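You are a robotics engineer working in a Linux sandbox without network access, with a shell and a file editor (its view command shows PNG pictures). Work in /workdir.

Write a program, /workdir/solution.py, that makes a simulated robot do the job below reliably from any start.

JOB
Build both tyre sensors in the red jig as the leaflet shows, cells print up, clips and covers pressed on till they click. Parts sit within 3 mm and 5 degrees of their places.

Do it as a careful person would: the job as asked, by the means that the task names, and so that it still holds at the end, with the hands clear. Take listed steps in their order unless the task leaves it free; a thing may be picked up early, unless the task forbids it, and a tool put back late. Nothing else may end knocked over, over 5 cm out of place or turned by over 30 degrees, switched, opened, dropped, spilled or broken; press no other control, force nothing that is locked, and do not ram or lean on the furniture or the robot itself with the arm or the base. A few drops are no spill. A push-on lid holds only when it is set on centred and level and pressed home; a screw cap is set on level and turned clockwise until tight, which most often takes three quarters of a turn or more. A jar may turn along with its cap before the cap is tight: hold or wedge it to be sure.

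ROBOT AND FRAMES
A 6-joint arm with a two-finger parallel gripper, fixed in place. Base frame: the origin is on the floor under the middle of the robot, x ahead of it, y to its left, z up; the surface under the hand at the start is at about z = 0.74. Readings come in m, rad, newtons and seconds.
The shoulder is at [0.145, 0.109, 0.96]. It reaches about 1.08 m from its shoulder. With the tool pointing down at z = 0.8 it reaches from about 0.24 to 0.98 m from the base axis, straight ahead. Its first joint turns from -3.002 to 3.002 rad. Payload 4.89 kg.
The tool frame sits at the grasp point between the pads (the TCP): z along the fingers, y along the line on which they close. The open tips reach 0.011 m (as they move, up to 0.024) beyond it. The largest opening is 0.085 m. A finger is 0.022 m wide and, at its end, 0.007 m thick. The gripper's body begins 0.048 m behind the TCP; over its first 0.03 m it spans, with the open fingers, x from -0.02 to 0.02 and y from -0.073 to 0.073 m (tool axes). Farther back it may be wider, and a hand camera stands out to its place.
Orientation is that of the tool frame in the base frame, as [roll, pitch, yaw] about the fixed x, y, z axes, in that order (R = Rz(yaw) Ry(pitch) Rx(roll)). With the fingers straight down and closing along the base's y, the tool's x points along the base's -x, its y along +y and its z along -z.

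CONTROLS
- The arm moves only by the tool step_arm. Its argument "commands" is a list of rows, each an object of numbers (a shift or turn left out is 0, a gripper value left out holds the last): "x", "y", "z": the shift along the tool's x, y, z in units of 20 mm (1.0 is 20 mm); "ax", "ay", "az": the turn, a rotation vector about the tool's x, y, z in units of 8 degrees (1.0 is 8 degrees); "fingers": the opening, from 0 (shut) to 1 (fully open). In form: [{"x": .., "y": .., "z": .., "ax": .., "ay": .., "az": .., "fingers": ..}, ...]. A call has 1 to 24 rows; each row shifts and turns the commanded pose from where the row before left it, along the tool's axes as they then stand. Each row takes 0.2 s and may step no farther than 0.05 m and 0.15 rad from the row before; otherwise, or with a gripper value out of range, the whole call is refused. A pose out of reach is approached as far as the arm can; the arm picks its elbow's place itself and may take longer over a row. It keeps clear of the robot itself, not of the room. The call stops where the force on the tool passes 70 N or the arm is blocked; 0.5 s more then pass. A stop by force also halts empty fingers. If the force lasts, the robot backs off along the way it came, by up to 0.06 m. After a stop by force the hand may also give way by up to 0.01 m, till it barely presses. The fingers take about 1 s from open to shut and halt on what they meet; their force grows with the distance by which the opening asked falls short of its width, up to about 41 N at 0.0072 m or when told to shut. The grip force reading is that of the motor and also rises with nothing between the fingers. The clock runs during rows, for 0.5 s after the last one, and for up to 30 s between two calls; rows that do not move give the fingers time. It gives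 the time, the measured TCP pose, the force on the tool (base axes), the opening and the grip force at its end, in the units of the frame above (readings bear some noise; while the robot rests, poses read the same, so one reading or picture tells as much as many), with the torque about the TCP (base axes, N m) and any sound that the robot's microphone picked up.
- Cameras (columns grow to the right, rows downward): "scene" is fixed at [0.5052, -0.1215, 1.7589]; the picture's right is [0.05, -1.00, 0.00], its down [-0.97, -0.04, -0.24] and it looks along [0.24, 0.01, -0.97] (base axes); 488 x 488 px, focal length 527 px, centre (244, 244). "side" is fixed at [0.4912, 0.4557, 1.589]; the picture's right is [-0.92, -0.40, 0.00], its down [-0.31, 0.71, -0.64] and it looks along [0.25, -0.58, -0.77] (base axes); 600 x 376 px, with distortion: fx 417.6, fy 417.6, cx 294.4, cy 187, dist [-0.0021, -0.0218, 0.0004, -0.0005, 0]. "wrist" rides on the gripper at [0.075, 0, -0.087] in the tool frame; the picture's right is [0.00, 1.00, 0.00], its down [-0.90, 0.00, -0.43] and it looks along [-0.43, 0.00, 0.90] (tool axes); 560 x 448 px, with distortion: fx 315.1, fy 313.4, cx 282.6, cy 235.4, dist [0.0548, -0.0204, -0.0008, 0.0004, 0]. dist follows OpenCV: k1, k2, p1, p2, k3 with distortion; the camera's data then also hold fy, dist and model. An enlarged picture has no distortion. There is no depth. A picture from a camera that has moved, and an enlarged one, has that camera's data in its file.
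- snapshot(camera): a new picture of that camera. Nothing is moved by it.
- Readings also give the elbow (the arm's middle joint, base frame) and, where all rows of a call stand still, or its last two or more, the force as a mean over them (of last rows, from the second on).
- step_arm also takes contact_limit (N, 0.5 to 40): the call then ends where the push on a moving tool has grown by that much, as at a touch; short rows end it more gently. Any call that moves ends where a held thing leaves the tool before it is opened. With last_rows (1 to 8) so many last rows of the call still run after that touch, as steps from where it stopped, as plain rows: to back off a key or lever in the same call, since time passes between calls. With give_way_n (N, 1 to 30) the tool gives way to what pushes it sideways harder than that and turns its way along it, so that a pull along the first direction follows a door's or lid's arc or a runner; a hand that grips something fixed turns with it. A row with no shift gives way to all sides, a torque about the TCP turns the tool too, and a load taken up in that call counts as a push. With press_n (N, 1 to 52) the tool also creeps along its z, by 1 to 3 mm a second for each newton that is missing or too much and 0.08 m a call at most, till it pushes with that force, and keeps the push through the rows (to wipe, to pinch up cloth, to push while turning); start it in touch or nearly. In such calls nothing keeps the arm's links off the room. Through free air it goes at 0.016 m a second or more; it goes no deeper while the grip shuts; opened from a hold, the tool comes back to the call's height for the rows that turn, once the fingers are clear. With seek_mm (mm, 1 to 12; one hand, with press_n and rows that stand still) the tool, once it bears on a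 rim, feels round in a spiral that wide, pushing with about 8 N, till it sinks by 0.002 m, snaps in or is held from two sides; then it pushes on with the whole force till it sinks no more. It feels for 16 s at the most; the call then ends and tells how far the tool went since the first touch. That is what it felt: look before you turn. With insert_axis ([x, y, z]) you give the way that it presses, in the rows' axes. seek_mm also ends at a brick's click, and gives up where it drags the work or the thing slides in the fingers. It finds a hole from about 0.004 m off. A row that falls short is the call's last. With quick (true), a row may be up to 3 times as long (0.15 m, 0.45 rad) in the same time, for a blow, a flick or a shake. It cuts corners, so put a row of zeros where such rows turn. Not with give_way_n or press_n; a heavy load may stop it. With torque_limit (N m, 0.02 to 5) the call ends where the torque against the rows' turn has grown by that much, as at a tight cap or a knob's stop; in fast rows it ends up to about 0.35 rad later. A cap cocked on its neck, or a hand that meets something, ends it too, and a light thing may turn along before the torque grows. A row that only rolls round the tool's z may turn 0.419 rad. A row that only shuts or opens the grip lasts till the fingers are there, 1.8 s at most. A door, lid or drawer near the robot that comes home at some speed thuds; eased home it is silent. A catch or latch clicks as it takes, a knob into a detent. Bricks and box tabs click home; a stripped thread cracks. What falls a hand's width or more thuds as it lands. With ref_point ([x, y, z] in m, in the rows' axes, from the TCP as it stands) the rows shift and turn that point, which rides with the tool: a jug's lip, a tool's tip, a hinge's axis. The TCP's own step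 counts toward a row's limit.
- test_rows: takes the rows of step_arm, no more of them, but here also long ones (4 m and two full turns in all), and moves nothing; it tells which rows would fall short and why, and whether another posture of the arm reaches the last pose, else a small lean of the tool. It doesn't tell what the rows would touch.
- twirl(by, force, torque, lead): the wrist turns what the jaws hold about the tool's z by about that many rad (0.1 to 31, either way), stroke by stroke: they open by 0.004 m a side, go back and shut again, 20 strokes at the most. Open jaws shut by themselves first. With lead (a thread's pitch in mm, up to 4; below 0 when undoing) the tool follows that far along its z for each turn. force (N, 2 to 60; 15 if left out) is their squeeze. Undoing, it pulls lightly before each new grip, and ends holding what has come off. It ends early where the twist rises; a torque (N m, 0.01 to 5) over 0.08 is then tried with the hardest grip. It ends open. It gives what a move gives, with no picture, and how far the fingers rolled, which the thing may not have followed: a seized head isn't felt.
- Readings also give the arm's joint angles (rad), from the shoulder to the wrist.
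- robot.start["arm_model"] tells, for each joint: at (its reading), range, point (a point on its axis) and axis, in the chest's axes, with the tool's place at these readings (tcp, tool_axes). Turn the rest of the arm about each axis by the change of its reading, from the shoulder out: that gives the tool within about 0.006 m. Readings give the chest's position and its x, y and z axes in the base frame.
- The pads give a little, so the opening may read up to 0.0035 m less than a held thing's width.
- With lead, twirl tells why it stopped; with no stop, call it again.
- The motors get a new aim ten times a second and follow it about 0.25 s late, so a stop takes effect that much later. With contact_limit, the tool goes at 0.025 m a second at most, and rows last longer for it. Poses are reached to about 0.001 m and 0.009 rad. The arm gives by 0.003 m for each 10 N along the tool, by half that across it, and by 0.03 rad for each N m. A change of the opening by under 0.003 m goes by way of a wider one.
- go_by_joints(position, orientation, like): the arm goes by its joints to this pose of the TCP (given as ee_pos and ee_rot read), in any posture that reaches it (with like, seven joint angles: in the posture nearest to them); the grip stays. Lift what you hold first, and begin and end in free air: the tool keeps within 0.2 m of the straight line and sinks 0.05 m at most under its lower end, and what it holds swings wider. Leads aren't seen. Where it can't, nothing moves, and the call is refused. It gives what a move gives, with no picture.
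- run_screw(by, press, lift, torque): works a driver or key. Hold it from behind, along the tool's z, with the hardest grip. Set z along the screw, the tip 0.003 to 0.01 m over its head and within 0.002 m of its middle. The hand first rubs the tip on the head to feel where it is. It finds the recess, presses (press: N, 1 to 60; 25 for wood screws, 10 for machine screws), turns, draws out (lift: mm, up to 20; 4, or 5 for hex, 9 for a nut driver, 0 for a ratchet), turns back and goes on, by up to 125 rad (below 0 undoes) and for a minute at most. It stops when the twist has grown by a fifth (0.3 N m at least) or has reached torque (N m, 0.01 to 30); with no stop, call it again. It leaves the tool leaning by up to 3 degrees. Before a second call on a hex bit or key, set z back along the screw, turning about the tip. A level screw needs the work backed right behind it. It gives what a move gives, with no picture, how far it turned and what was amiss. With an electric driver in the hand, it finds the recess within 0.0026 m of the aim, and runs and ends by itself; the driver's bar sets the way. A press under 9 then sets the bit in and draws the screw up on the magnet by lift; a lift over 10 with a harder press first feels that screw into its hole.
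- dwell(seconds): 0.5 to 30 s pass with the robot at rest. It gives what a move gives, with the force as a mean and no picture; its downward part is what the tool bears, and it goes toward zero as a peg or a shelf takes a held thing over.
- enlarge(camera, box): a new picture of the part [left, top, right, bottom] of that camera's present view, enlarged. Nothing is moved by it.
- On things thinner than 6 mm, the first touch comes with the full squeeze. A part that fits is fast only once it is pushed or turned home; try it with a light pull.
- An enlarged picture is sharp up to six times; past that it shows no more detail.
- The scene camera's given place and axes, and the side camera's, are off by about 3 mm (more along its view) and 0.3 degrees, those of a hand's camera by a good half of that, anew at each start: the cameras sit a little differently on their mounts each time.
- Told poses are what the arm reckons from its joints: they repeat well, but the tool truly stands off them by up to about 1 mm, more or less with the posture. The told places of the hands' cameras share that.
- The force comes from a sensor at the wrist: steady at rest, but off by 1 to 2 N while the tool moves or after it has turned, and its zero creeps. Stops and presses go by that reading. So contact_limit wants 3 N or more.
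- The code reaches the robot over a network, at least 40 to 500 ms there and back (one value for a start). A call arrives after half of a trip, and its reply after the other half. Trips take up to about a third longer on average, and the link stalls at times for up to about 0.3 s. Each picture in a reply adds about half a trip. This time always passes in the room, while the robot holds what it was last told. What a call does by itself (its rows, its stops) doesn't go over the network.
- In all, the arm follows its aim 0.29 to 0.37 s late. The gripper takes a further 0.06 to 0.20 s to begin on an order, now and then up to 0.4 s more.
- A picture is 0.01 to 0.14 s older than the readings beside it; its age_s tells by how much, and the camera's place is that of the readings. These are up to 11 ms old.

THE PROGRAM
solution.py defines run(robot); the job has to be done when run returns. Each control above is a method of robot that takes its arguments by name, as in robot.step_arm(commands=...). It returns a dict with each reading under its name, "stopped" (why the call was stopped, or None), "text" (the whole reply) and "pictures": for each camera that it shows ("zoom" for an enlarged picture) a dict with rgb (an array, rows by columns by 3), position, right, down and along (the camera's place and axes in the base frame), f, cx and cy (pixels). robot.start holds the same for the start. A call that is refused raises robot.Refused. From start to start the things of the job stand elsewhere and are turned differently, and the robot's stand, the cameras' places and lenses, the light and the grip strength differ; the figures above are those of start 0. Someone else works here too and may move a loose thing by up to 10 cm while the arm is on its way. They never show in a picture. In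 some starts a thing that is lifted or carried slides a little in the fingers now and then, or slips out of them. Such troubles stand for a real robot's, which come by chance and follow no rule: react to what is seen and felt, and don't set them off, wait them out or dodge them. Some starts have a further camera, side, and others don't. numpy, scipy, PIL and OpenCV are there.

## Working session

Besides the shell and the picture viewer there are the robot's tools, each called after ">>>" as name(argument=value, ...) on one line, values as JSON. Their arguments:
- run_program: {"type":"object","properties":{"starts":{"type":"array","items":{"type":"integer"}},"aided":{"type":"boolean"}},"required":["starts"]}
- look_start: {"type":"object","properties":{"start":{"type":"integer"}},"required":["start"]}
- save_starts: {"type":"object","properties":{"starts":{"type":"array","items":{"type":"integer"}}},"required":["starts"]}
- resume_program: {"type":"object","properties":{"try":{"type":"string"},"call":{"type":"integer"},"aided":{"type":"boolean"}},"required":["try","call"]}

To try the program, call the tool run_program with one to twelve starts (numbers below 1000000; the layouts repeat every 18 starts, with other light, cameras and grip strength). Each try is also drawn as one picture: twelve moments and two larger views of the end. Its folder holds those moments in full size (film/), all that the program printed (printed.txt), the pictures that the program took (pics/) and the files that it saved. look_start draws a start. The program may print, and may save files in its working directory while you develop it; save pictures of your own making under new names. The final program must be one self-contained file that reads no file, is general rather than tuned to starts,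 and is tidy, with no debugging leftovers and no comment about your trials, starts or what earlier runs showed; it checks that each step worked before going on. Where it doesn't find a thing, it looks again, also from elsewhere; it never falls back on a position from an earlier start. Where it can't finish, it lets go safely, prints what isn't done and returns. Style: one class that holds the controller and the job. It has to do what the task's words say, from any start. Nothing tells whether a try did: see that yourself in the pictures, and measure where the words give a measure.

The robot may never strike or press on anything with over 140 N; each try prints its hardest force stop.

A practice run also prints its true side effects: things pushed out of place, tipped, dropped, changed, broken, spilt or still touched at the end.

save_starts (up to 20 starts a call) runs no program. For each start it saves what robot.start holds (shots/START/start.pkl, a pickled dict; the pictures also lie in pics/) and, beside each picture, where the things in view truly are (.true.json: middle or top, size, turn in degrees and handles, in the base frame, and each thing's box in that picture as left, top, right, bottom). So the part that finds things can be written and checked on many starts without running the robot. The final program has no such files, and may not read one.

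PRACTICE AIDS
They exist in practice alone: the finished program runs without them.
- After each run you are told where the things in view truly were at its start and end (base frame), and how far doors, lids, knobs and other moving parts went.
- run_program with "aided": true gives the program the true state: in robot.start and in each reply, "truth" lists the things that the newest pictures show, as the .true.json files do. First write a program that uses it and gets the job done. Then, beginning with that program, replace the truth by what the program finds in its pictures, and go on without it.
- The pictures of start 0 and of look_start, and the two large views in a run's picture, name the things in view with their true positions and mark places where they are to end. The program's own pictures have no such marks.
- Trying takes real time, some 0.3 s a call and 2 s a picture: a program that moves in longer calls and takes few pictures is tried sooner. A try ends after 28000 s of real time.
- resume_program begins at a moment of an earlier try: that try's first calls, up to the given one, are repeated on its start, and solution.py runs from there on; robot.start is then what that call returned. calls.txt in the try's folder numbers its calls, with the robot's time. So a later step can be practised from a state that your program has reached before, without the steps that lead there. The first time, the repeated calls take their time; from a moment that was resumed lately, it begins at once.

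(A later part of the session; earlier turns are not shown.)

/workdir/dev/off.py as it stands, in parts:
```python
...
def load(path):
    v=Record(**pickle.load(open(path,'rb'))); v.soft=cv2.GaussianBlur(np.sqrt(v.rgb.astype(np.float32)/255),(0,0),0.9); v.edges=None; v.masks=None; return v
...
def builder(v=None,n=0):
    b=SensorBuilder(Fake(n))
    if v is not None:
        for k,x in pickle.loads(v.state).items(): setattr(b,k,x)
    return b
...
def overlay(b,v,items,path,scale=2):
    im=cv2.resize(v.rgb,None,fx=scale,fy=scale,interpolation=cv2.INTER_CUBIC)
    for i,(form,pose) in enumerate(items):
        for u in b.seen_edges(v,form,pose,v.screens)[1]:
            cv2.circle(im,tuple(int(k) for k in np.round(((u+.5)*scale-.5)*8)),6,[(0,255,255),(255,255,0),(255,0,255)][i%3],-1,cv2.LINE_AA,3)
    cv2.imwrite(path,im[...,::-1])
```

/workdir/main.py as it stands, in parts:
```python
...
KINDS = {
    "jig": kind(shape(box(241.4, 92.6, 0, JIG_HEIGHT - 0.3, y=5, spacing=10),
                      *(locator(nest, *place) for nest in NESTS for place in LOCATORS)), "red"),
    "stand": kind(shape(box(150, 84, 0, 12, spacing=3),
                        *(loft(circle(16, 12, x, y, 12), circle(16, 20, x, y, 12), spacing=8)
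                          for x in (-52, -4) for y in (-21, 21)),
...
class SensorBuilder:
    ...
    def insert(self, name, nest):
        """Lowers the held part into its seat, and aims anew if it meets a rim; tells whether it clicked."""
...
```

```bash
cd /workdir && cat dev/wrap.py && cat dev/off.py && cat dev/ed.py && cat build.sh && cat mont.py; ls; ls runs | tail -20
```

```text
# ======================= development wrapper =======================
import time as _time, pickle as _pickle, traceback as _tb, os as _os
np.set_printoptions(precision=2, suppress=True, linewidth=200)
def _d(a, b):
    w, r = difference(a, b); return f"{w/MM}{r/DEG}"
def _p(T):
    return f"{(T[:3,3]/MM).round(1)}{Rotation.from_matrix(T[:3,:3]).as_euler('xyz',degrees=True).round(1)}"
class Dev(SensorBuilder):
    def __init__(s, robot):
        s.logf = open('log.txt', 'w'); s.nv = 0; s.t0 = _time.time(); s.lastview = None; s.ncall = 0
        _os.makedirs('v', exist_ok=True)
        super().__init__(robot)
    def log(s, *a): print(f"[{s.reply['time']:.0f}s/{_time.time()-s.t0:.0f} c{s.ncall}]", *a, file=s.logf, flush=True)
    def send(s, rows, **o):
        aim = s.goal if getattr(s,'goal',None) is not None else s.tool; s.ncall += 1
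        try: return super().send(rows, **o)
        finally:
            r = s.reply
            extra = [l for l in r['text'].split('\n') if l.split(':')[0] not in ('time','ee_pos','ee_rot','ft_force','moment','opening','grip_force','joint angles','elbow','chest position','chest axes','mean force',"joints allow a turn about the tool's z of")]
            s.log('   mv', len(rows), {k:v for k,v in o.items() if k!='insert_axis'} or '', (s.tool[:3,3]/MM).round(1), 'err', (s.tool[:3,3]-aim[:3,3])/MM, round(np.linalg.norm(difference(aim,s.tool)[1])/DEG,2), 'F', r['ft_force'], 'op', round(s.opening,1), ' | '.join('STOP' if 'as much as was asked' in e else e[:160] for e in extra))
    def follow(s, poses, *a, **k):
        s.goal = poses[-1] if len(poses) else None
        try: return super().follow(poses, *a, **k)
        finally: s.goal = None
    def look(s, camera, points=None, margin=0.0):
        s.flush(); s.ncall += 1
        v = super().look(camera, points, margin); s.nv += 1; v.id = s.nv; v.draw = []; s.lastview = v
        v.state = _pickle.dumps(dict(things=s.things, held=s.held, jig=s.jig, built=s.built, tool=s.tool, bench=s.bench, opening=s.opening, fingers=s.fingers, reply={k:x for k,x in s.reply.items() if k not in('pictures','truth')}, bench_outline=s.bench_outline))
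        return v
    def flush(s):
        v = s.lastview
        if v is None: return
        im = cv2.resize(v.rgb, None, fx=1.5, fy=1.5, interpolation=cv2.INTER_CUBIC)
        for i, (px, txt) in enumerate(v.draw):
            col = [(0,255,255),(255,255,0),(255,0,255),(255,255,255)][i % 4]
            for u in px: cv2.circle(im, tuple(int(k) for k in np.round(((u+.5)*1.5-.5)*8)), 6, col, -1, cv2.LINE_AA, 3)
            cv2.putText(im, f"{v.id} {txt}", (5, 22+22*i), 0, .7, col, 2)
        cv2.imwrite(f'v/{v.id:03d}.jpg', im[..., ::-1])
        _pickle.dump({k: x for k, x in vars(v).items() if k not in ('soft','edges','draw','masks')}, open(f'v/{v.id:03d}.pkl','wb'))
        s.lastview = None
    def show(s, view, form, pose, txt, screens=None):
        if pose is not None and hasattr(view, 'draw'):
            view.draw.append((s.seen_edges(view, form, pose, view.screens if screens is None else screens)[1], txt))
    def refine(s, view, form, pose, slack, screens, *a, **k):
        f = super().refine(view, form, pose, slack, screens, *a, **k); s.fits.append((f, form, screens, view)); return f
    fits = []
    def best(s, txt):
        if s.fits:
            f, form, screens, view = max(s.fits, key=lambda x: x[0].quality)
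            s.show(view, form, f.pose, f'{txt} {f.quality:.2f}', screens); q = sorted((round(x[0].quality,2) for x in s.fits), reverse=True)[:4]; s.fits = []
            return f"v{getattr(view,'id',0)} q{q}"
    def identify(s, view, name, *a, **k):
        s.fits = []; f = super().identify(view, name, *a, **k)
        s.log('identify', name, view.camera, s.best(name), _p(f.pose) if f.pose is not None else None); return f
    def measure_lying(s, thing):
        b = thing.pose; s.fits = []
        try: super().measure_lying(thing)
        finally: s.log('lying', thing.name, s.best('lying'), _p(thing.pose), 'moved', _d(b, thing.pose))
    def measure_held(s, view):
        b = s.held.pose; s.fits = []
        try: super().measure_held(view)
        finally: s.log('held', s.held.thing.name, s.best('held'), 'moved', _d(b, s.held.pose))
    def measure_jig(s, view, nest):
        b = s.jig.pose@NESTS[nest]; s.fits = []; super().measure_jig(view, nest); s.log('jig', s.best('jig'), 'moved', _d(b, s.jig.pose@NESTS[nest]))
    def reconcile(s, views, jig, mount):
        for f, form, screens, view in s.fits[-4:]: s.log('calib view', round(f.quality,2), _p(f.pose@NESTS[0]))
        s.best('jig'); r = super().reconcile(views, jig, mount); s.log('calib', _p(r[0]), _d(mount, r[1])); return r
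    def settle_on(s, jig):
        s.log('settle', _p(jig), 'from', _p(s.jig.pose), 'cam', _d(EYE, s.corrections['wrist'])); super().settle_on(jig)
    def choose(s, thing, seat):
        t = _time.time(); p = super().choose(thing, seat)
        s.log('plan', thing.name, 'seating' if p.seating else 'REGRASP '+_p(p.goal), 'w', p.grip.width, 'tip', _p(p.grip.pose@shift(z=tip(p.grip.width))), 'spare', p.spare, f'cost {p.cost:.1f} t {_time.time()-t:.1f}'); return p
    def sits(s, view, thing, nest):
        ok = super().sits(view, thing, nest); s.log('CHECK', thing.name, nest, ok, s.best('check'), _d(s.seat(thing.name, nest), thing.pose)); return ok
    def coverage(s, view, name, *a, **k):
        r = super().coverage(view, name, *a, **k); s.log('coverage', name, round(r,2)); return r
    def headroom(s, goal):
        r = super().headroom(goal); s.log('headroom', r/MM); s.igoal = goal; return r
    def let_go(s):
        if getattr(s,'igoal',None) is not None: s.log('LETGO', s.held.thing.name, (apply(s.tool, s.held.pose[:3,3])-apply(s.igoal, s.held.pose[:3,3]))/MM); s.igoal=None
        super().let_go()
    def add(s, name, pose):
        s.log('add', name, _p(pose)); return super().add(name, pose)
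    def place(s, name, nest):
        s.log('=== PLACE', name, nest)
        try: return super().place(name, nest)
        except Trouble as e: s.log('TROUBLE', e); raise
    def touch(s, goal, *a, **k):
        r = super().touch(goal, *a, **k); s.log('   touch', r, 'above target', (s.tool[:3,3]-goal[:3,3])/MM); return r
def run(robot):
    d = Dev(robot)
    try: d.run()
    except Exception: d.log(_tb.format_exc()); print(_tb.format_exc()[-600:])
    finally: d.flush()
import sys, pickle, glob; sys.path.insert(0,'/workdir')
from main import *
import main
np.set_printoptions(precision=2, suppress=True, linewidth=200)
def load(path):
    v=Record(**pickle.load(open(path,'rb'))); v.soft=cv2.GaussianBlur(np.sqrt(v.rgb.astype(np.float32)/255),(0,0),0.9); v.edges=None; v.masks=None; return v
class Fake:
    def __init__(s,n): s.start=pickle.load(open(f'/workdir/shots/{n}/start.pkl','rb'))
def builder(v=None,n=0):
    b=SensorBuilder(Fake(n))
    if v is not None:
        for k,x in pickle.loads(v.state).items(): setattr(b,k,x)
    return b
def P(T): return f"{(T[:3,3]/MM).round(2)}{Rotation.from_matrix(T[:3,:3]).as_euler('xyz',degrees=True).round(2)}"
def overlay(b,v,items,path,scale=2):
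    im=cv2.resize(v.rgb,None,fx=scale,fy=scale,interpolation=cv2.INTER_CUBIC)
    for i,(form,pose) in enumerate(items):
        for u in b.seen_edges(v,form,pose,v.screens)[1]:
            cv2.circle(im,tuple(int(k) for k in np.round(((u+.5)*scale-.5)*8)),6,[(0,255,255),(255,255,0),(255,0,255)][i%3],-1,cv2.LINE_AA,3)
    cv2.imwrite(path,im[...,::-1])
s=open('/workdir/main.py').read()
def rep(a,b):
    global s
    assert s.count(a)>=1,a
    s=s.replace(a,b)
def between(a,b,new):
    global s
    i=s.index(a); j=s.index(b,i); s=s[:i]+new+s[j:]
def save(): open('/workdir/main.py','w').write(s)
#!/bin/bash
cd /workdir
if [ "$1" = clean ]; then cp main.py solution.py; else cat main.py dev/wrap.py $2 > solution.py; fi
python3 -c "import ast;ast.parse(open('solution.py').read())"
import sys
from PIL import Image
def mont(files,out,cols,scale=1):
    ims=[Image.open(f).convert('RGB') for f in files]
    w=max(i.width for i in ims);h=max(i.height for i in ims)
    rows=(len(ims)+cols-1)//cols
    M=Image.new('RGB',(w*cols,h*rows))
    for k,i in enumerate(ims): M.paste(i,((k%cols)*w,(k//cols)*h))
    if scale!=1: M=M.resize((int(M.width*scale),int(M.height*scale)),Image.LANCZOS)
    M.save(out)
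if __name__=='__main__':
    mont(sys.argv[4:],sys.argv[1],int(sys.argv[2]),float(sys.argv[3]))
build.sh
dev
main.py
mont.py
pics
runs
shots
solution.py
start0
t.py
002_start0
003_start1
004_start0
005_start0
008_start0
009_start0
010_start0
011_start0
012_start0
013_start0
014_start0
015_start0
015_start1
015_start2
015_start3
```

View /workdir/start0/pics/000_scene.png

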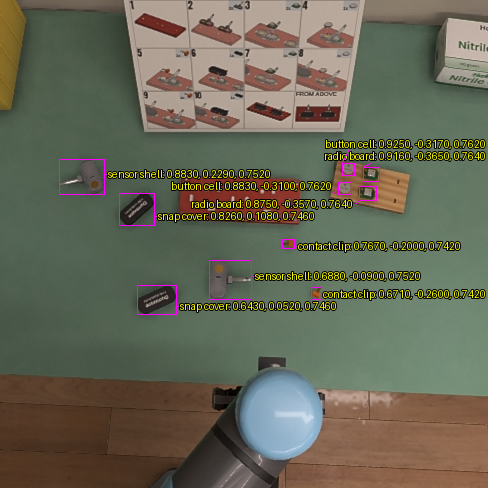

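```bash
cd /workdir && grep -v "   mv\|   touch" runs/015_start0/log.txt | cut -c1-190 | head -150
```

```text
[0s/6 c2] identify jig scene v2 q[0.86, 0.86, 0.45] [848.2 -96.7 739.9][ -0.   -0.  -89.9]
[0s/6 c2] add jig [848.2 -96.7 739.9][ -0.   -0.  -89.9]
[0s/11 c3] identify stand scene v3 q[0.59, 0.58, 0.39] [ 892.8 -359.6  739.8][  -0.3    0.2 -100.4]
[0s/11 c3] add stand [ 892.8 -359.6  739.8][  -0.3    0.2 -100.4]
[0s/11 c3] add leaflet [1007.3  -98.2  740. ][0. 0. 3.]
[0s/19 c4] identify clip scene v4 q[0.97, 0.6, 0.55, 0.54] [ 663.7 -252.6  744. ][  0.  -25.  153.6]
[0s/19 c4] coverage clip 0.52
[0s/19 c4] add clip [ 663.7 -252.6  744. ][  0.  -25.  153.6]
[0s/27 c5] identify clip scene v5 q[0.93, 0.62, 0.56, 0.54] [ 765.4 -204.5  744. ][  0.  -25.  -88.7]
[0s/27 c5] coverage clip 0.45
[0s/27 c5] add clip [ 765.4 -204.5  744. ][  0.  -25.  -88.7]
[0s/34 c6] identify cover scene v6 q[0.98, 0.98, 0.61, 0.61] [823.5 110.6 739.9][ -0.1  -0.  136.8]
[0s/34 c6] coverage cover 0.82
[0s/34 c6] add cover [823.5 110.6 739.9][ -0.1  -0.  136.8]
[0s/40 c7] identify cover scene v7 q[0.96, 0.96, 0.58, 0.57] [641.7  54.4 740. ][  0.1   0.  -62.2]
[0s/40 c7] coverage cover 0.82
[0s/40 c7] add cover [641.7  54.4 740. ][ -0.1  -0.  117.8]
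[0s/45 c8] identify shell scene v8 q[0.35, 0.32, 0.32] [1138.4 -591.5  740. ][ -0.    0.  -91.1]
[0s/48 c9] identify shell scene v9 q[0.8, 0.47, 0.47] [890.8 210.  740. ][-0.   0.2 25.9]
[0s/48 c9] coverage shell 0.59
[0s/48 c9] add shell [890.8 210.  740. ][-0.   0.2 25.9]
[0s/52 c10] identify shell scene v10 q[0.9, 0.48, 0.39] [687.6 -62.8 740. ][ -0.   -0.1 179.1]
[0s/52 c10] coverage shell 0.61
[0s/52 c10] add shell [687.6 -62.8 740. ][ -0.   -0.1 179.1]
[0s/56 c11] identify cell scene v11 q[0.77, 0.36, 0.33, 0.32] [ 922.7 -312.6  760. ][ 0.1  0.1 -0. ]
[0s/56 c11] coverage cell 0.82
[0s/56 c11] add cell [ 922.7 -312.6  760. ][ 0.1  0.1 -0. ]
[0s/59 c12] identify cell scene v12 q[0.79, 0.38, 0.37, 0.29] [ 881.5 -305.   760.5][0.1 0.1 0.1]
[0s/59 c12] coverage cell 0.83
[0s/59 c12] add cell [ 881.5 -305.   760.5][0.1 0.1 0.1]
[0s/63 c14] identify board scene v14 q[0.84, 0.72, 0.6, 0.54] [ 914.  -359.6  760. ][  -0.     0.  -100.7]
[0s/63 c14] coverage board 0.49
[0s/63 c14] add board [ 914.  -359.6  760. ][  -0.     0.  -100.7]
[0s/67 c15] identify board scene v15 q[0.78, 0.67, 0.56, 0.55] [ 873.  -352.1  760. ][  -0.     0.  -100.7]
[0s/67 c15] coverage board 0.49
[0s/67 c15] add board [ 873.  -352.1  760. ][  -0.     0.  -100.7]
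[45s/86 c24] calib view 0.92 [851.5 -43.2 751.2][ -0.3   0.1 -90.2]
[45s/86 c24] calib view 0.96 [851.2 -44.  751.7][ -0.    0.2 -90.3]
[45s/86 c24] calib view 1.0 [849.9 -42.9 751.2][ -0.1  -0.  -90.2]
[45s/86 c24] calib view 0.92 [850.9 -43.2 751.3][ -0.3   0.1 -90.2]
[45s/86 c24] calib [850.3 -99.5 739.4][  0.    0.  -89.9] [-0.3  -0.97 -0.38][-0.18 -0.01 -0.31]
[54s/94 c28] settle [850.3 -99.5 739.8][  0.    0.  -89.9] from [848.2 -96.7 739.9][ -0.   -0.  -89.9] cam [-0.3  -0.77 -0.81][-0.18 -0.01 -0.31]
[54s/94 c28] === PLACE shell 0
[54s/97 c28] plan shell seating w 15 tip [ 0.  29.5  4.8][180.   0. -90.] spare 9 cost -6.2 t 3.2
[65s/107 c32] coverage shell 0.54
[65s/107 c32] lying shell v20 q[0.88] [689.3 -65.3 739.7][  0.   -0.1 179. ] moved [ 0.44 -0.24 -0.16][ 0.01  0.02 -0.15]
[65s/109 c32] plan shell seating w 15 tip [ 0.  29.5  4.8][180.   0. -90.] spare 9 cost -6.2 t 1.7
[79s/122 c39] held shell v21 q[0.84, 0.84, 0.84] moved [-0.28  0.21 -0.11][-0.26  0.09  0.04]
[79s/122 c39] jig v21 q[0.79] moved [-0.15  0.03 -0.11][-0.    0.01 -0.03]
[82s/127 c42] held shell v22 q[0.87, 0.87, 0.87] moved [-0.    0.03 -0.05][ 0.09 -0.01 -0.  ]
[82s/127 c42] jig v22 q[0.95] moved [ 0.11  0.28 -0.15][-0.01  0.    0.02]
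[82s/127 c42] headroom 0.0
[86s/131 c44] LETGO shell [ 0.02 -0.13 -0.01]
[90s/136 c48] jig v23 q[1.0] moved [0.06 0.07 0.27][ 0.    0.   -0.03]
[90s/136 c48] CHECK shell 0 True v23 q[0.88] [-0.12  0.19 -0.02][-0.07  0.03  0.13]
[90s/136 c48] === PLACE shell 1
[90s/137 c48] plan shell seating w 15 tip [ 0.  29.5  4.8][180.   0. -90.] spare 9 cost -6.1 t 1.4
[98s/144 c51] coverage shell 0.59
[98s/144 c51] lying shell v24 q[0.88] [894.  208.8 739.8][-0.   0.2 25.8] moved [ 1.64  0.87 -0.07][-0.02 -0.02 -0.1 ]
[98s/145 c51] plan shell seating w 15 tip [ 0.  29.5  4.8][180.   0. -90.] spare 9 cost -6.1 t 1.2
[112s/160 c58] held shell v25 q[0.85, 0.85, 0.85] moved [-0.41 -0.59 -0.18][-0.16 -0.11  0.09]
[112s/160 c58] jig v25 q[0.8] moved [ 0.13 -0.22  0.21][ 0.   -0.   -0.04]
[116s/165 c61] held shell v26 q[0.9, 0.89, 0.89] moved [-0.    0.02 -0.06][-0.01 -0.1  -0.04]
[116s/165 c61] jig v26 q[0.91] moved [ 0.01  0.01 -0.44][-0.   -0.    0.02]
[116s/165 c61] headroom 0.0
[120s/170 c64] LETGO shell [ 0.06  0.21 -0.27]
[126s/175 c68] jig v27 q[0.98] moved [-0.07  0.06  0.21][ 0.  0. -0.]
[126s/176 c68] CHECK shell 1 True v27 q[0.9] [-0.41  0.12 -0.07][-0.01  0.05  0.36]
[126s/176 c68] === PLACE board 0
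[126s/177 c68] plan board seating w 14 tip [-1.  0.  3.][180.   0. 180.] spare 9 cost -6.2 t 1.6
[133s/184 c71] coverage board 0.02
[133s/184 c71] lying board v28 q[0.95] [ 875.1 -354.8  759.9][  -0.     0.  -100.7] moved [0. 0. 0.][0. 0. 0.]
[133s/184 c71] TROUBLE the board is not where it was
[133s/185 c72] add leaflet [1007.7  -86.2  739.8][0.  0.  2.7]
[133s/191 c73] identify clip scene v30 q[0.98, 0.97, 0.57, 0.54] [ 665.9 -255.3  743.8][  0.  -25.  153.6]
[133s/191 c73] coverage clip 0.52
[133s/191 c73] add clip [ 665.9 -255.3  743.8][  0.  -25.  153.6]
[133s/198 c74] identify clip scene v31 q[0.94, 0.67, 0.48, 0.45] [ 767.6 -207.2  743.8][  0.  -25.  -88.7]
[133s/198 c74] coverage clip 0.45
[133s/198 c74] add clip [ 767.6 -207.2  743.8][  0.  -25.  -88.7]
[133s/203 c75] identify cover scene v32 q[0.51, 0.51, 0.51, 0.5] [ 509.  -142.5  756.7][-90.1   0.   58.8]
[133s/203 c75] coverage cover 0.4
[133s/203 c75] add cover [ 509.  -142.5  756.7][-90.1   0.   58.8]
[133s/208 c76] identify cover scene v33 q[0.98, 0.98, 0.58, 0.55] [825.7 107.9 739.8][ -0.1   0.  136.8]
[133s/208 c76] coverage cover 0.83
[133s/208 c76] add cover [825.7 107.9 739.8][ -0.1   0.  136.8]
[133s/211 c77] identify cell scene v34 q[0.48, 0.47, 0.43, 0.38] [645.   50.4 752.1][ 162.9   90.  -171.5]
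[133s/211 c77] coverage cell 0.39
[133s/211 c77] add cell [645.   50.4 752.1][ 162.9   90.  -171.5]
[133s/216 c80] identify cell scene v37 q[0.42, 0.33, 0.33, 0.23] [1064.1 -301.4  752.1][  0.2  90.  -95.9]
[133s/224 c87] identify board scene v44 q[0.44, 0.42, 0.4, 0.35] [1147.2 -566.2  739.8][ 0.   0.1 59.4]
[159s/233 c92] identify stand scene v47 q[0.57, 0.54, 0.42] [ 894.9 -362.9  739.7][ 0.3 -0.1 79.6]
[159s/233 c92] add stand [ 894.9 -362.9  739.7][ 0.3 -0.1 79.6]
[159s/236 c93] identify cell scene v48 q[0.81, 0.48, 0.38, 0.31] [ 928.3 -316.9  751.8][ 0. -0.  0.]
[159s/236 c93] coverage cell 0.84
[159s/236 c93] add cell [ 928.3 -316.9  751.8][ 0. -0.  0.]
[159s/241 c95] identify board scene v50 q[0.83, 0.7, 0.58, 0.58] [ 916.2 -362.4  759.8][  -0.     0.  -100.7]
[159s/241 c95] coverage board 0.49
[159s/241 c95] add board [ 916.2 -362.4  759.8][  -0.     0.  -100.7]
[159s/244 c96] identify board scene v51 q[0.78, 0.66, 0.58, 0.53] [ 875.2 -354.9  759.8][  -0.     0.  -100.7]
[159s/244 c96] coverage board 0.49
[159s/244 c96] add board [ 875.2 -354.9  759.8][  -0.     0.  -100.7]
[159s/244 c96] === PLACE board 0
[159s/246 c96] plan board seating w 14 tip [-1.  0.  3.][180.   0. 180.] spare 9 cost -6.2 t 1.3
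[172s/252 c99] coverage board 0.02
[172s/252 c99] lying board v52 q[0.96] [ 875.2 -354.9  759.8][  -0.     0.  -100.7] moved [0. 0. 0.][0. 0. 0.]
[172s/252 c99] TROUBLE the board is not where it was
[174s/254 c101] add leaflet [1008.7  -83.   739.8][0. 0. 3.]
[174s/260 c102] identify clip scene v54 q[0.98, 0.97, 0.57, 0.56] [ 665.9 -255.3  743.8][  0.1 -25.  153.7]
[174s/260 c102] coverage clip 0.52
[174s/260 c102] add clip [ 665.9 -255.3  743.8][  0.1 -25.  153.7]
[174s/270 c103] identify clip scene v55 q[0.95, 0.61, 0.52, 0.49] [ 767.6 -207.2  743.8][  0.  -25.  -88.7]
[174s/270 c103] coverage clip 0.45
[174s/270 c103] add clip [ 767.6 -207.2  743.8][  0.  -25.  -88.7]
[174s/277 c104] identify cover scene v56 q[0.47, 0.47, 0.45, 0.45] [ 506.4 -145.2  756.7][-90.1  -0.   59. ]
[174s/277 c104] coverage cover 0.38
[174s/277 c104] add cover [ 506.4 -145.2  756.7][-90.1  -0.   59. ]
[174s/281 c105] identify cover scene v57 q[0.98, 0.98, 0.59, 0.58] [825.7 107.9 739.8][ -0.1  -0.  136.8]
[174s/281 c105] coverage cover 0.82
[174s/281 c105] add cover [825.7 107.9 739.8][ -0.1  -0.  136.8]
[174s/286 c106] identify cell scene v58 q[0.48, 0.48, 0.44, 0.42] [644.6  50.9 752.1][-0.8 90.  24.4]
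[174s/286 c106] coverage cell 0.39
[174s/286 c106] add cell [644.6  50.9 752.1][-0.8 90.  24.4]
[174s/291 c109] identify cell scene v61 q[0.39, 0.31, 0.31, 0.22] [1064.5 -301.3  752.1][ -0.9  89.9 -96.1]
[174s/299 c116] identify board scene v68 q[0.43, 0.41, 0.39, 0.36] [1141.2 -565.5  748.4][ 180.    -0.1 -121.6]
[199s/308 c121] identify stand scene v71 q[0.54, 0.5, 0.45] [ 895.  -362.4  739.6][  -0.3    0.2 -100.4]
[199s/308 c121] add stand [ 895.  -362.4  739.6][  -0.3    0.2 -100.4]
[199s/310 c122] identify cell scene v72 q[0.78, 0.42, 0.4, 0.39] [ 924.9 -315.4  759.8][ 0.1  0.1 -0. ]
[199s/310 c122] coverage cell 0.83
[199s/310 c122] add cell [ 924.9 -315.4  759.8][ 0.1  0.1 -0. ]
[199s/314 c124] identify board scene v74 q[0.83, 0.72, 0.59, 0.58] [ 916.2 -362.4  759.8][  -0.     0.  -100.7]
[199s/314 c124] coverage board 0.49
[199s/314 c124] add board [ 916.2 -362.4  759.8][  -0.     0.  -100.7]
[199s/317 c125] identify board scene v75 q[0.79, 0.67, 0.57, 0.54] [ 875.1 -354.9  759.8][  -0.     0.  -100.7]
[199s/317 c125] coverage board 0.49
[199s/317 c125] add board [ 875.1 -354.9  759.8][  -0.     0.  -100.7]
[199s/317 c125] === PLACE board 0
[199s/318 c125] plan board seating w 14 tip [-1.  0.  3.][180.   0. 180.] spare 9 cost -6.2 t 1.0
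[212s/326 c128] coverage board 0.02
[212s/326 c128] lying board v76 q[0.97] [ 875.1 -354.9  759.8][  -0.     0.  -100.7] moved [0. 0. 0.][0. 0. 0.]
[212s/326 c128] TROUBLE the board is not where it was
[212s/327 c129] add leaflet [1008.8  -85.1  739.8][0. 0. 3.]
[212s/332 c130] identify clip scene v78 q[0.98, 0.97, 0.62, 0.56] [ 665.9 -255.4  743.8][  0.1 -25.  153.7]
[212s/332 c130] coverage clip 0.52
[212s/332 c130] add clip [ 665.9 -255.4  743.8][  0.1 -25.  153.7]
[212s/339 c131] identify clip scene v79 q[0.95, 0.6, 0.51, 0.49] [ 767.6 -207.2  743.8][  0.  -25.  -88.7]
[212s/339 c131] coverage clip 0.45
[212s/339 c131] add clip [ 767.6 -207.2  743.8][  0.  -25.  -88.7]
[212s/345 c132] identify cover scene v80 q[0.49, 0.49, 0.49, 0.48] [ 500.  -135.7  756.7][ -89.9    0.  -121.1]
[212s/345 c132] coverage cover 0.42
```

```bash
cd /workdir && grep -v "   touch" runs/015_start2/log.txt | cut -c1-200 | awk '/PLACE shell 0/{f=1} f' | head -60; for k in 0 1 2 3; do echo start $k; grep "identify" runs/015_start$k/log.txt | head -16 | awk '{print $4,$5,$7}' | tr '\n' ';'; echo; done; python3 -c "
import json,glob
print(sorted(set(t['name'] for f in glob.glob('shots/*/pics/*scene*.true.json') for t in json.load(open(f))['things'])))"
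```

```text
[67s/95 c27] === PLACE shell 0
[67s/98 c27] plan shell seating w 15 tip [ 0.  29.5  4.8][180.   0. -90.] spare 9 cost -6.0 t 2.7
[71s/100 c28]    mv 2  [850.4  55.7 815.9] err [-0.1  0.   0.1] 0.0 F [0.0, -0.2, -0.5] op 44.8 
[77s/104 c29]    mv 24  [757.7 112.1 814.2] err [ 37.04 -23.89   0.85] 68.86 F [2.3, -8.8, 0.9] op 44.8 
[81s/107 c30]    mv 11  [719.7 136.  813.5] err [-0.96  0.01  0.15] 0.39 F [3.5, -11.1, 1.5] op 44.8 
[81s/112 c31] identify shell wrist v19 q[0.71, 0.65, 0.65, 0.65] [744.5 152.8 739.3][ -0.    0.  125.8]
[81s/112 c31] coverage shell 0.55
[81s/112 c31] lying shell None [744.5 152.8 739.2][ -0.1  -0.  125.8] moved [-0.38  0.36  0.06][-0.01  0.01 -0.03]
[81s/113 c31] plan shell seating w 15 tip [ 0.  29.5  4.8][180.   0. -90.] spare 9 cost -6.0 t 1.5
[88s/117 c32]    mv 2  [719.8 135.9 813.5] err [ 0.22 -0.65 -0.45] 0.14 F [3.2, -10.9, 1.5] op 24.0 
[90s/119 c33]    mv 5  [721.  135.1 783.5] err [ 0.42 -0.38 -1.16] 0.37 F [3.3, -11.0, 2.1] op 24.0 
[92s/121 c34]    mv 4 {'contact_limit': 5.0} [720.3 136.3 769.2] err [-0.28  0.82  0.54] 0.21 F [-0.2, -0.3, -0.1] op 24.0 
[94s/122 c35]    mv 2  [720.4 136.3 769.2] err [0.1 0.  0. ] 0.11 F [0.0, -0.6, -0.2] op 15.4 
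[97s/125 c36]    mv 5  [720.  136.1 820.7] err [-0.4  -0.2  -0.52] 0.0 F [0.2, -0.6, -1.0] op 15.4 
[102s/131 c37]    mv 22  [879.1  55.7 822.3] err [-0.13 -0.75  1.08] 0.17 F [-1.5, 5.1, -1.2] op 15.4 
[102s/133 c38] held shell v20 q[0.79, 0.79, 0.79] moved [-0.56 -0.25 -0.25][-0.32 -0.08 -0.31]
[102s/133 c38] jig v20 q[0.75] moved [-0.15 -0.05  0.07][-0.    0.    0.01]
[105s/135 c39]    mv 2  [880.2  56.6 821.3] err [ 0.93  0.43 -0.33] 0.36 F [-1.4, 5.3, -1.2] op 15.4 
[107s/137 c40]    mv 4  [878.8  56.4 789.9] err [-0.47  0.23  0.2 ] 0.42 F [-1.4, 5.9, -0.9] op 15.4 
[107s/140 c41] held shell v21 q[0.77, 0.76, 0.76, 0.76] moved [-0.03  0.06 -0.14][-0.   -0.07 -0.01]
[107s/140 c41] jig v21 q[0.81] moved [ 0.12 -0.29 -0.06][-0.    0.    0.02]
[107s/140 c41] headroom 0.0
[110s/143 c42]    mv 3  [879.4  56.2 787.3] err [ 0.62  0.03 -0.1 ] 0.12 F [-1.2, 6.1, -1.5] op 15.4 
[112s/145 c43]    mv 3  [878.7  56.4 787.3] err [-0.03  0.22 -0.15] 0.11 F [-2.0, 5.6, -1.4] op 15.4 
[114s/148 c44]    mv 5 {'contact_limit': 4.0} [879.   56.6 781. ] err [0.3  0.2  2.23] 0.0 F [0.5, -0.3, 0.5] op 15.4 STOP
[114s/148 c44] LETGO shell [ 0.21  0.42 -0.89]
[116s/149 c45]    mv 2  [879.   56.6 781. ] err [0. 0. 0.] 0.0 F [0.4, 0.1, 0.0] op 19.8 
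[118s/151 c46]    mv 3  [878.7  56.1 815.5] err [-0.3  -0.5  -0.33] 0.0 F [-0.1, 0.1, -0.6] op 19.8 
[120s/152 c47]    mv 2  [878.7  56.2 815.6] err [0.  0.1 0.1] 0.0 F [-0.2, 0.4, -0.2] op 60.2 
[120s/154 c48] jig v22 q[0.95] moved [ 0.03  0.28 -0.14][-0.01  0.    0.01]
[120s/154 c48] CHECK shell 0 True v22 q[0.77] [-0.1  -0.42  0.01][-0.48 -0.27  0.12]
[120s/154 c48] === PLACE shell 1
[120s/155 c48] plan shell seating w 15 tip [ 0.  29.5  4.8][180.   0.  90.] spare 9 cost -4.0 t 1.4
[124s/158 c49]    mv 2  [878.7  56.2 815.6] err [ 0.25  0.39 -0.35] 0.07 F [0.4, 0.2, -0.4] op 45.1 
[127s/160 c50]    mv 8  [666.5 -28.5 813.4] err [-0.01 -0.46  0.08] 0.59 F [0.6, -1.6, 0.3] op 45.1 
[127s/161 c51] coverage shell 0.48
[127s/161 c51] lying shell v23 q[0.78] [694.2 -39.5 739.2][-0.   0.  67.3] moved [ 0.18 -0.5   0.03][-0.04  0.01  0.06]
[127s/162 c51] plan shell seating w 15 tip [ 0.  29.5  4.8][180.   0.  90.] spare 9 cost -4.0 t 1.1
[131s/164 c52]    mv 2  [666.6 -28.3 813.4] err [ 0.27  0.01 -0.35] 0.52 F [0.8, -0.9, 0.1] op 24.0 
[133s/166 c53]    mv 5  [667.1 -28.6 784.7] err [ 0.08 -0.52  0.05] 0.29 F [0.8, -1.4, 1.0] op 24.0 
[135s/168 c54]    mv 5 {'contact_limit': 5.0} [667.1 -27.8 769. ] err [0.08 0.28 0.35] 0.29 F [0.0, 0.1, -0.5] op 24.0 
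[137s/169 c55]    mv 2  [666.2 -27.8 769.3] err [-0.9  0.   0.3] 0.49 F [0.3, -0.1, -0.7] op 14.7 
[139s/171 c56]    mv 5  [666.6 -27.9 820.7] err [ 0.4  -0.1  -0.63] 0.0 F [0.8, 0.8, -1.1] op 14.7 
[145s/178 c57]    mv 24  [881.  -55.1 822. ] err [0.69 0.63 0.67] 0.27 F [1.1, -4.2, 0.3] op 14.7 
[145s/181 c58] held shell v24 q[0.57, 0.54, 0.53, 0.42] moved [ 0.19  0.17 -7.06][10.09  0.15 -0.44]
[145s/181 c58] jig v24 q[0.83] moved [-0.18  0.15  0.18][-0.   -0.    0.03]
[148s/183 c59]    mv 3  [886.1 -56.  822.1] err [-0.23 -1.01 -0.43] 0.34 F [0.8, -4.5, 0.6] op 14.7 
[150s/185 c60]    mv 4  [886.4 -55.1 790.9] err [ 0.07 -0.11  0.34] 0.34 F [1.4, -5.1, 1.0] op 14.7 
[150s/188 c61] held shell v25 q[0.63, 0.63, 0.61, 0.6] moved [ 0.03 -0.45 -0.24][-0.26 -0.26 -0.07]
[150s/188 c61] jig v25 q[0.75] moved [ 0.09 -0.34  0.07][ 0.   -0.   -0.08]
[150s/188 c61] headroom 0.0
[154s/191 c62]    mv 3  [886.3 -55.6 787.6] err [ 0.01 -0.39 -0.94] 0.31 F [1.1, -5.0, 0.1] op 14.7 
[156s/193 c63]    mv 3  [886.3 -54.7 788.8] err [0.04 0.44 0.23] 0.06 F [1.2, -5.3, -0.1] op 14.7 
[157s/194 c64]    mv 3  [886.4 -55.7 788.4] err [ 0.1  -0.56 -0.14] 0.0 F [1.0, -5.2, -0.2] op 14.7 
[159s/197 c65]    mv 3  [886.3 -54.7 788.5] err [ 0.    0.44 -0.04] 0.0 F [1.3, -5.0, 0.0] op 14.7 
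[161s/198 c66]    mv 3  [886.1 -55.5 788.4] err [-0.2  -0.36 -0.14] 0.0 F [1.5, -4.3, 0.0] op 14.7 
[163s/201 c67]    mv 5 {'contact_limit': 4.0} [886.4 -55.6 783.7] err [ 0.3  -0.1   3.66] 0.0 F [0.0, -0.3, 0.2] op 14.7 STOP
[163s/201 c67] LETGO shell [ 0.1  -0.46  0.66]
[164s/202 c68]    mv 2  [886.4 -55.6 783.7] err [0. 0. 0.] 0.52 F [0.0, -0.6, 0.4] op 19.8 
[166s/202 c69]    mv 3  [885.6 -55.5 816.9] err [-0.8   0.1  -0.42] 0.06 F [-0.5, -0.3, -0.4] op 19.8 
start 0
jig scene q[0.86,;stand scene q[0.59,;clip scene q[0.97,;clip scene q[0.93,;cover scene q[0.98,;cover scene q[0.96,;shell scene q[0.35,;shell scene q[0.8,;shell scene q[0.9,;cell scene q[0.77,;cell scene q[0.79,;board scene q[0.84,;board scene q[0.78,;clip scene q[0.98,;clip scene q[0.94,;cover scene q[0.51,;
start 1
jig scene q[0.66,;stand scene q[0.55,;cover scene q[0.94,;shell scene q[0.76,;shell scene q[0.87,;cell scene q[0.71,;cell scene q[0.75,;board scene q[0.83,;board scene q[0.81,;clip scene q[0.8,;clip scene q[0.9,;cover scene q[0.91,;cover scene q[0.96,;cover scene q[0.93,;cover scene q[0.95,;cover side q[0.99,;
start 2
jig scene q[0.9,;stand scene q[0.8,;clip scene q[1.0,;clip scene q[0.99,;cover scene q[0.89,;cover scene q[0.96,;shell scene q[0.85,;shell scene q[0.83,;cell scene q[0.87,;cell scene q[0.84,;board scene q[0.93,;board scene q[0.95,;shell wrist q[0.71,;stand scene q[0.8,;clip scene q[1.0,;cover scene q[0.97,;
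start 3
jig scene q[0.86,;stand scene q[0.79,;clip scene q[0.83,;clip scene q[0.92,;cover scene q[0.98,;cover scene q[0.89,;shell scene q[0.8,;shell scene q[0.8,;cell scene q[0.59,;cell scene q[0.79,;board scene q[0.84,;board scene q[0.89,;clip scene q[0.86,;cover scene q[0.96,;cover scene q[0.92,;cell scene q[0.59,;
['button cell', 'contact clip', 'radio board', 'sensor shell', 'small parts stand', 'snap cover']
```

```bash
cd /workdir && grep -v "   mv\|   touch" runs/015_start1/log.txt | cut -c1-150 | head -48; python3 - <<'E'
import sys; sys.path.insert(0,'dev')
from off import *
v=load('runs/015_start2/v/024.pkl'); b=builder(v,2)
overlay(b,v,[(KINDS['shell'].shape,b.tool@b.held.pose)],'pics/a.png',1.6)
E
```

```text
[0s/6 c2] identify jig scene v2 q[0.66, 0.42, 0.41] [796.6 -43.7 739.9][ -0.1   0.3 -89.8]
[0s/6 c2] add jig [796.6 -43.7 739.9][ -0.1   0.3 -89.8]
[0s/10 c3] identify stand scene v3 q[0.55, 0.49, 0.36] [ 746.8 -304.3  740. ][  -0.3   -0.3 -113.1]
[0s/10 c3] add stand [ 746.8 -304.3  740. ][  -0.3   -0.3 -113.1]
[0s/10 c3] add leaflet [990.8  37.9 740. ][ 0.   0.  -0.4]
[0s/15 c4] identify cover scene v4 q[0.94, 0.94, 0.5, 0.48] [744.  123.3 739.9][0.2 0.1 4.1]
[0s/15 c4] coverage cover 0.76
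[0s/15 c4] add cover [744.  123.3 739.9][  -0.2   -0.1 -175.9]
[0s/19 c5] identify shell scene v5 q[0.76, 0.47, 0.44] [658.1 140.6 739.9][ 0.1 -0.  63.9]
[0s/19 c5] coverage shell 0.58
[0s/19 c5] add shell [658.1 140.6 739.9][ 0.1 -0.  63.9]
[0s/22 c6] identify shell scene v6 q[0.87, 0.65, 0.42] [789.4 341.1 739.9][  0.1  -0.  117.2]
[0s/23 c6] coverage shell 0.6
[0s/23 c6] add shell [789.4 341.1 739.9][  0.1  -0.  117.2]
[0s/26 c7] identify cell scene v7 q[0.71, 0.37, 0.33, 0.3] [ 747.3 -249.5  760. ][0.1 0.1 0.1]
[0s/26 c7] coverage cell 0.84
[0s/26 c7] add cell [ 747.3 -249.5  760. ][0.1 0.1 0.1]
[0s/29 c8] identify cell scene v8 q[0.75, 0.43, 0.42, 0.42] [ 785.8 -266.   759.5][ 0.1  0.1 -0.1]
[0s/29 c8] coverage cell 0.82
[0s/29 c8] add cell [ 785.8 -266.   759.5][ 0.1  0.1 -0.1]
[0s/34 c10] identify board scene v10 q[0.83, 0.66, 0.53, 0.52] [ 766.9 -309.5  760. ][  -0.1    0.1 -113.5]
[0s/34 c10] coverage board 0.43
[0s/34 c10] add board [ 766.9 -309.5  760. ][  -0.1    0.1 -113.5]
[0s/39 c11] identify board scene v11 q[0.81, 0.59, 0.58, 0.51] [ 728.6 -293.4  760. ][  -0.1    0.1 -113.3]
[0s/39 c11] coverage board 0.4
[0s/39 c11] add board [ 728.6 -293.4  760. ][  -0.1    0.1 -113.3]
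[0s/47 c13] identify clip scene v13 q[0.8, 0.76, 0.76, 0.6] [ 936.8 -173.3  744. ][  0.  -25.1 -39.7]
[0s/47 c13] coverage clip 0.34
[0s/47 c13] add clip [ 936.8 -173.3  744. ][  0.  -25.1 -39.7]
[0s/56 c14] identify clip scene v14 q[0.9, 0.89, 0.53, 0.51] [866.7 -80.8 744. ][ -0.1 -24.9 -28. ]
[0s/56 c14] coverage clip 0.36
[0s/56 c14] add clip [866.7 -80.8 744. ][ -0.1 -24.9 -28. ]
[28s/73 c25] identify cover scene v24 q[0.91, 0.91, 0.52, 0.52] [656.3 -53.8 739.9][ -0.   -0.3 110.8]
[28s/73 c25] coverage cover 0.15
[28s/79 c28] identify cover scene v27 q[0.96, 0.96, 0.96, 0.43] [656.3 -53.7 739.9][  0.1   0.3 -69.2]
[28s/79 c28] coverage cover 0.15
[28s/87 c31] identify cover scene v30 q[0.93, 0.93, 0.55, 0.46] [656.3 -53.8 739.9][ -0.   -0.3 110.8]
[28s/87 c31] coverage cover 0.15
[28s/96 c36] identify cover scene v35 q[0.95, 0.95, 0.93, 0.51] [656.3 -53.7 739.9][  0.    0.3 -69.2]
[28s/96 c36] coverage cover 0.14
[28s/104 c40] identify cover side v39 q[0.99, 0.99, 0.99, 0.57] [660.4 -59.1 740. ][ -0.2  -0.2 110.5]
[28s/104 c40] coverage cover 0.81
[28s/104 c40] add cover [660.4 -59.1 740. ][  0.2   0.2 -69.5]
[62s/123 c49] calib view 0.87 [801.2   6.2 751.3][ -0.2  -0.  -89.7]
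[62s/123 c49] calib view 0.93 [800.6   4.4 751.8][ -0.3   0.1 -89.9]
[62s/123 c49] calib view 0.94 [799.8   6.9 751.8][ -0.    0.  -89.8]
[62s/123 c49] calib view 0.88 [801.4   6.2 751.7][ -0.3  -0.1 -89.8]
[62s/123 c49] calib [800.3 -50.3 739.6][  0.    0.  -89.9] [-0.73 -1.42 -0.56][-0.11  0.1   0.13]
```

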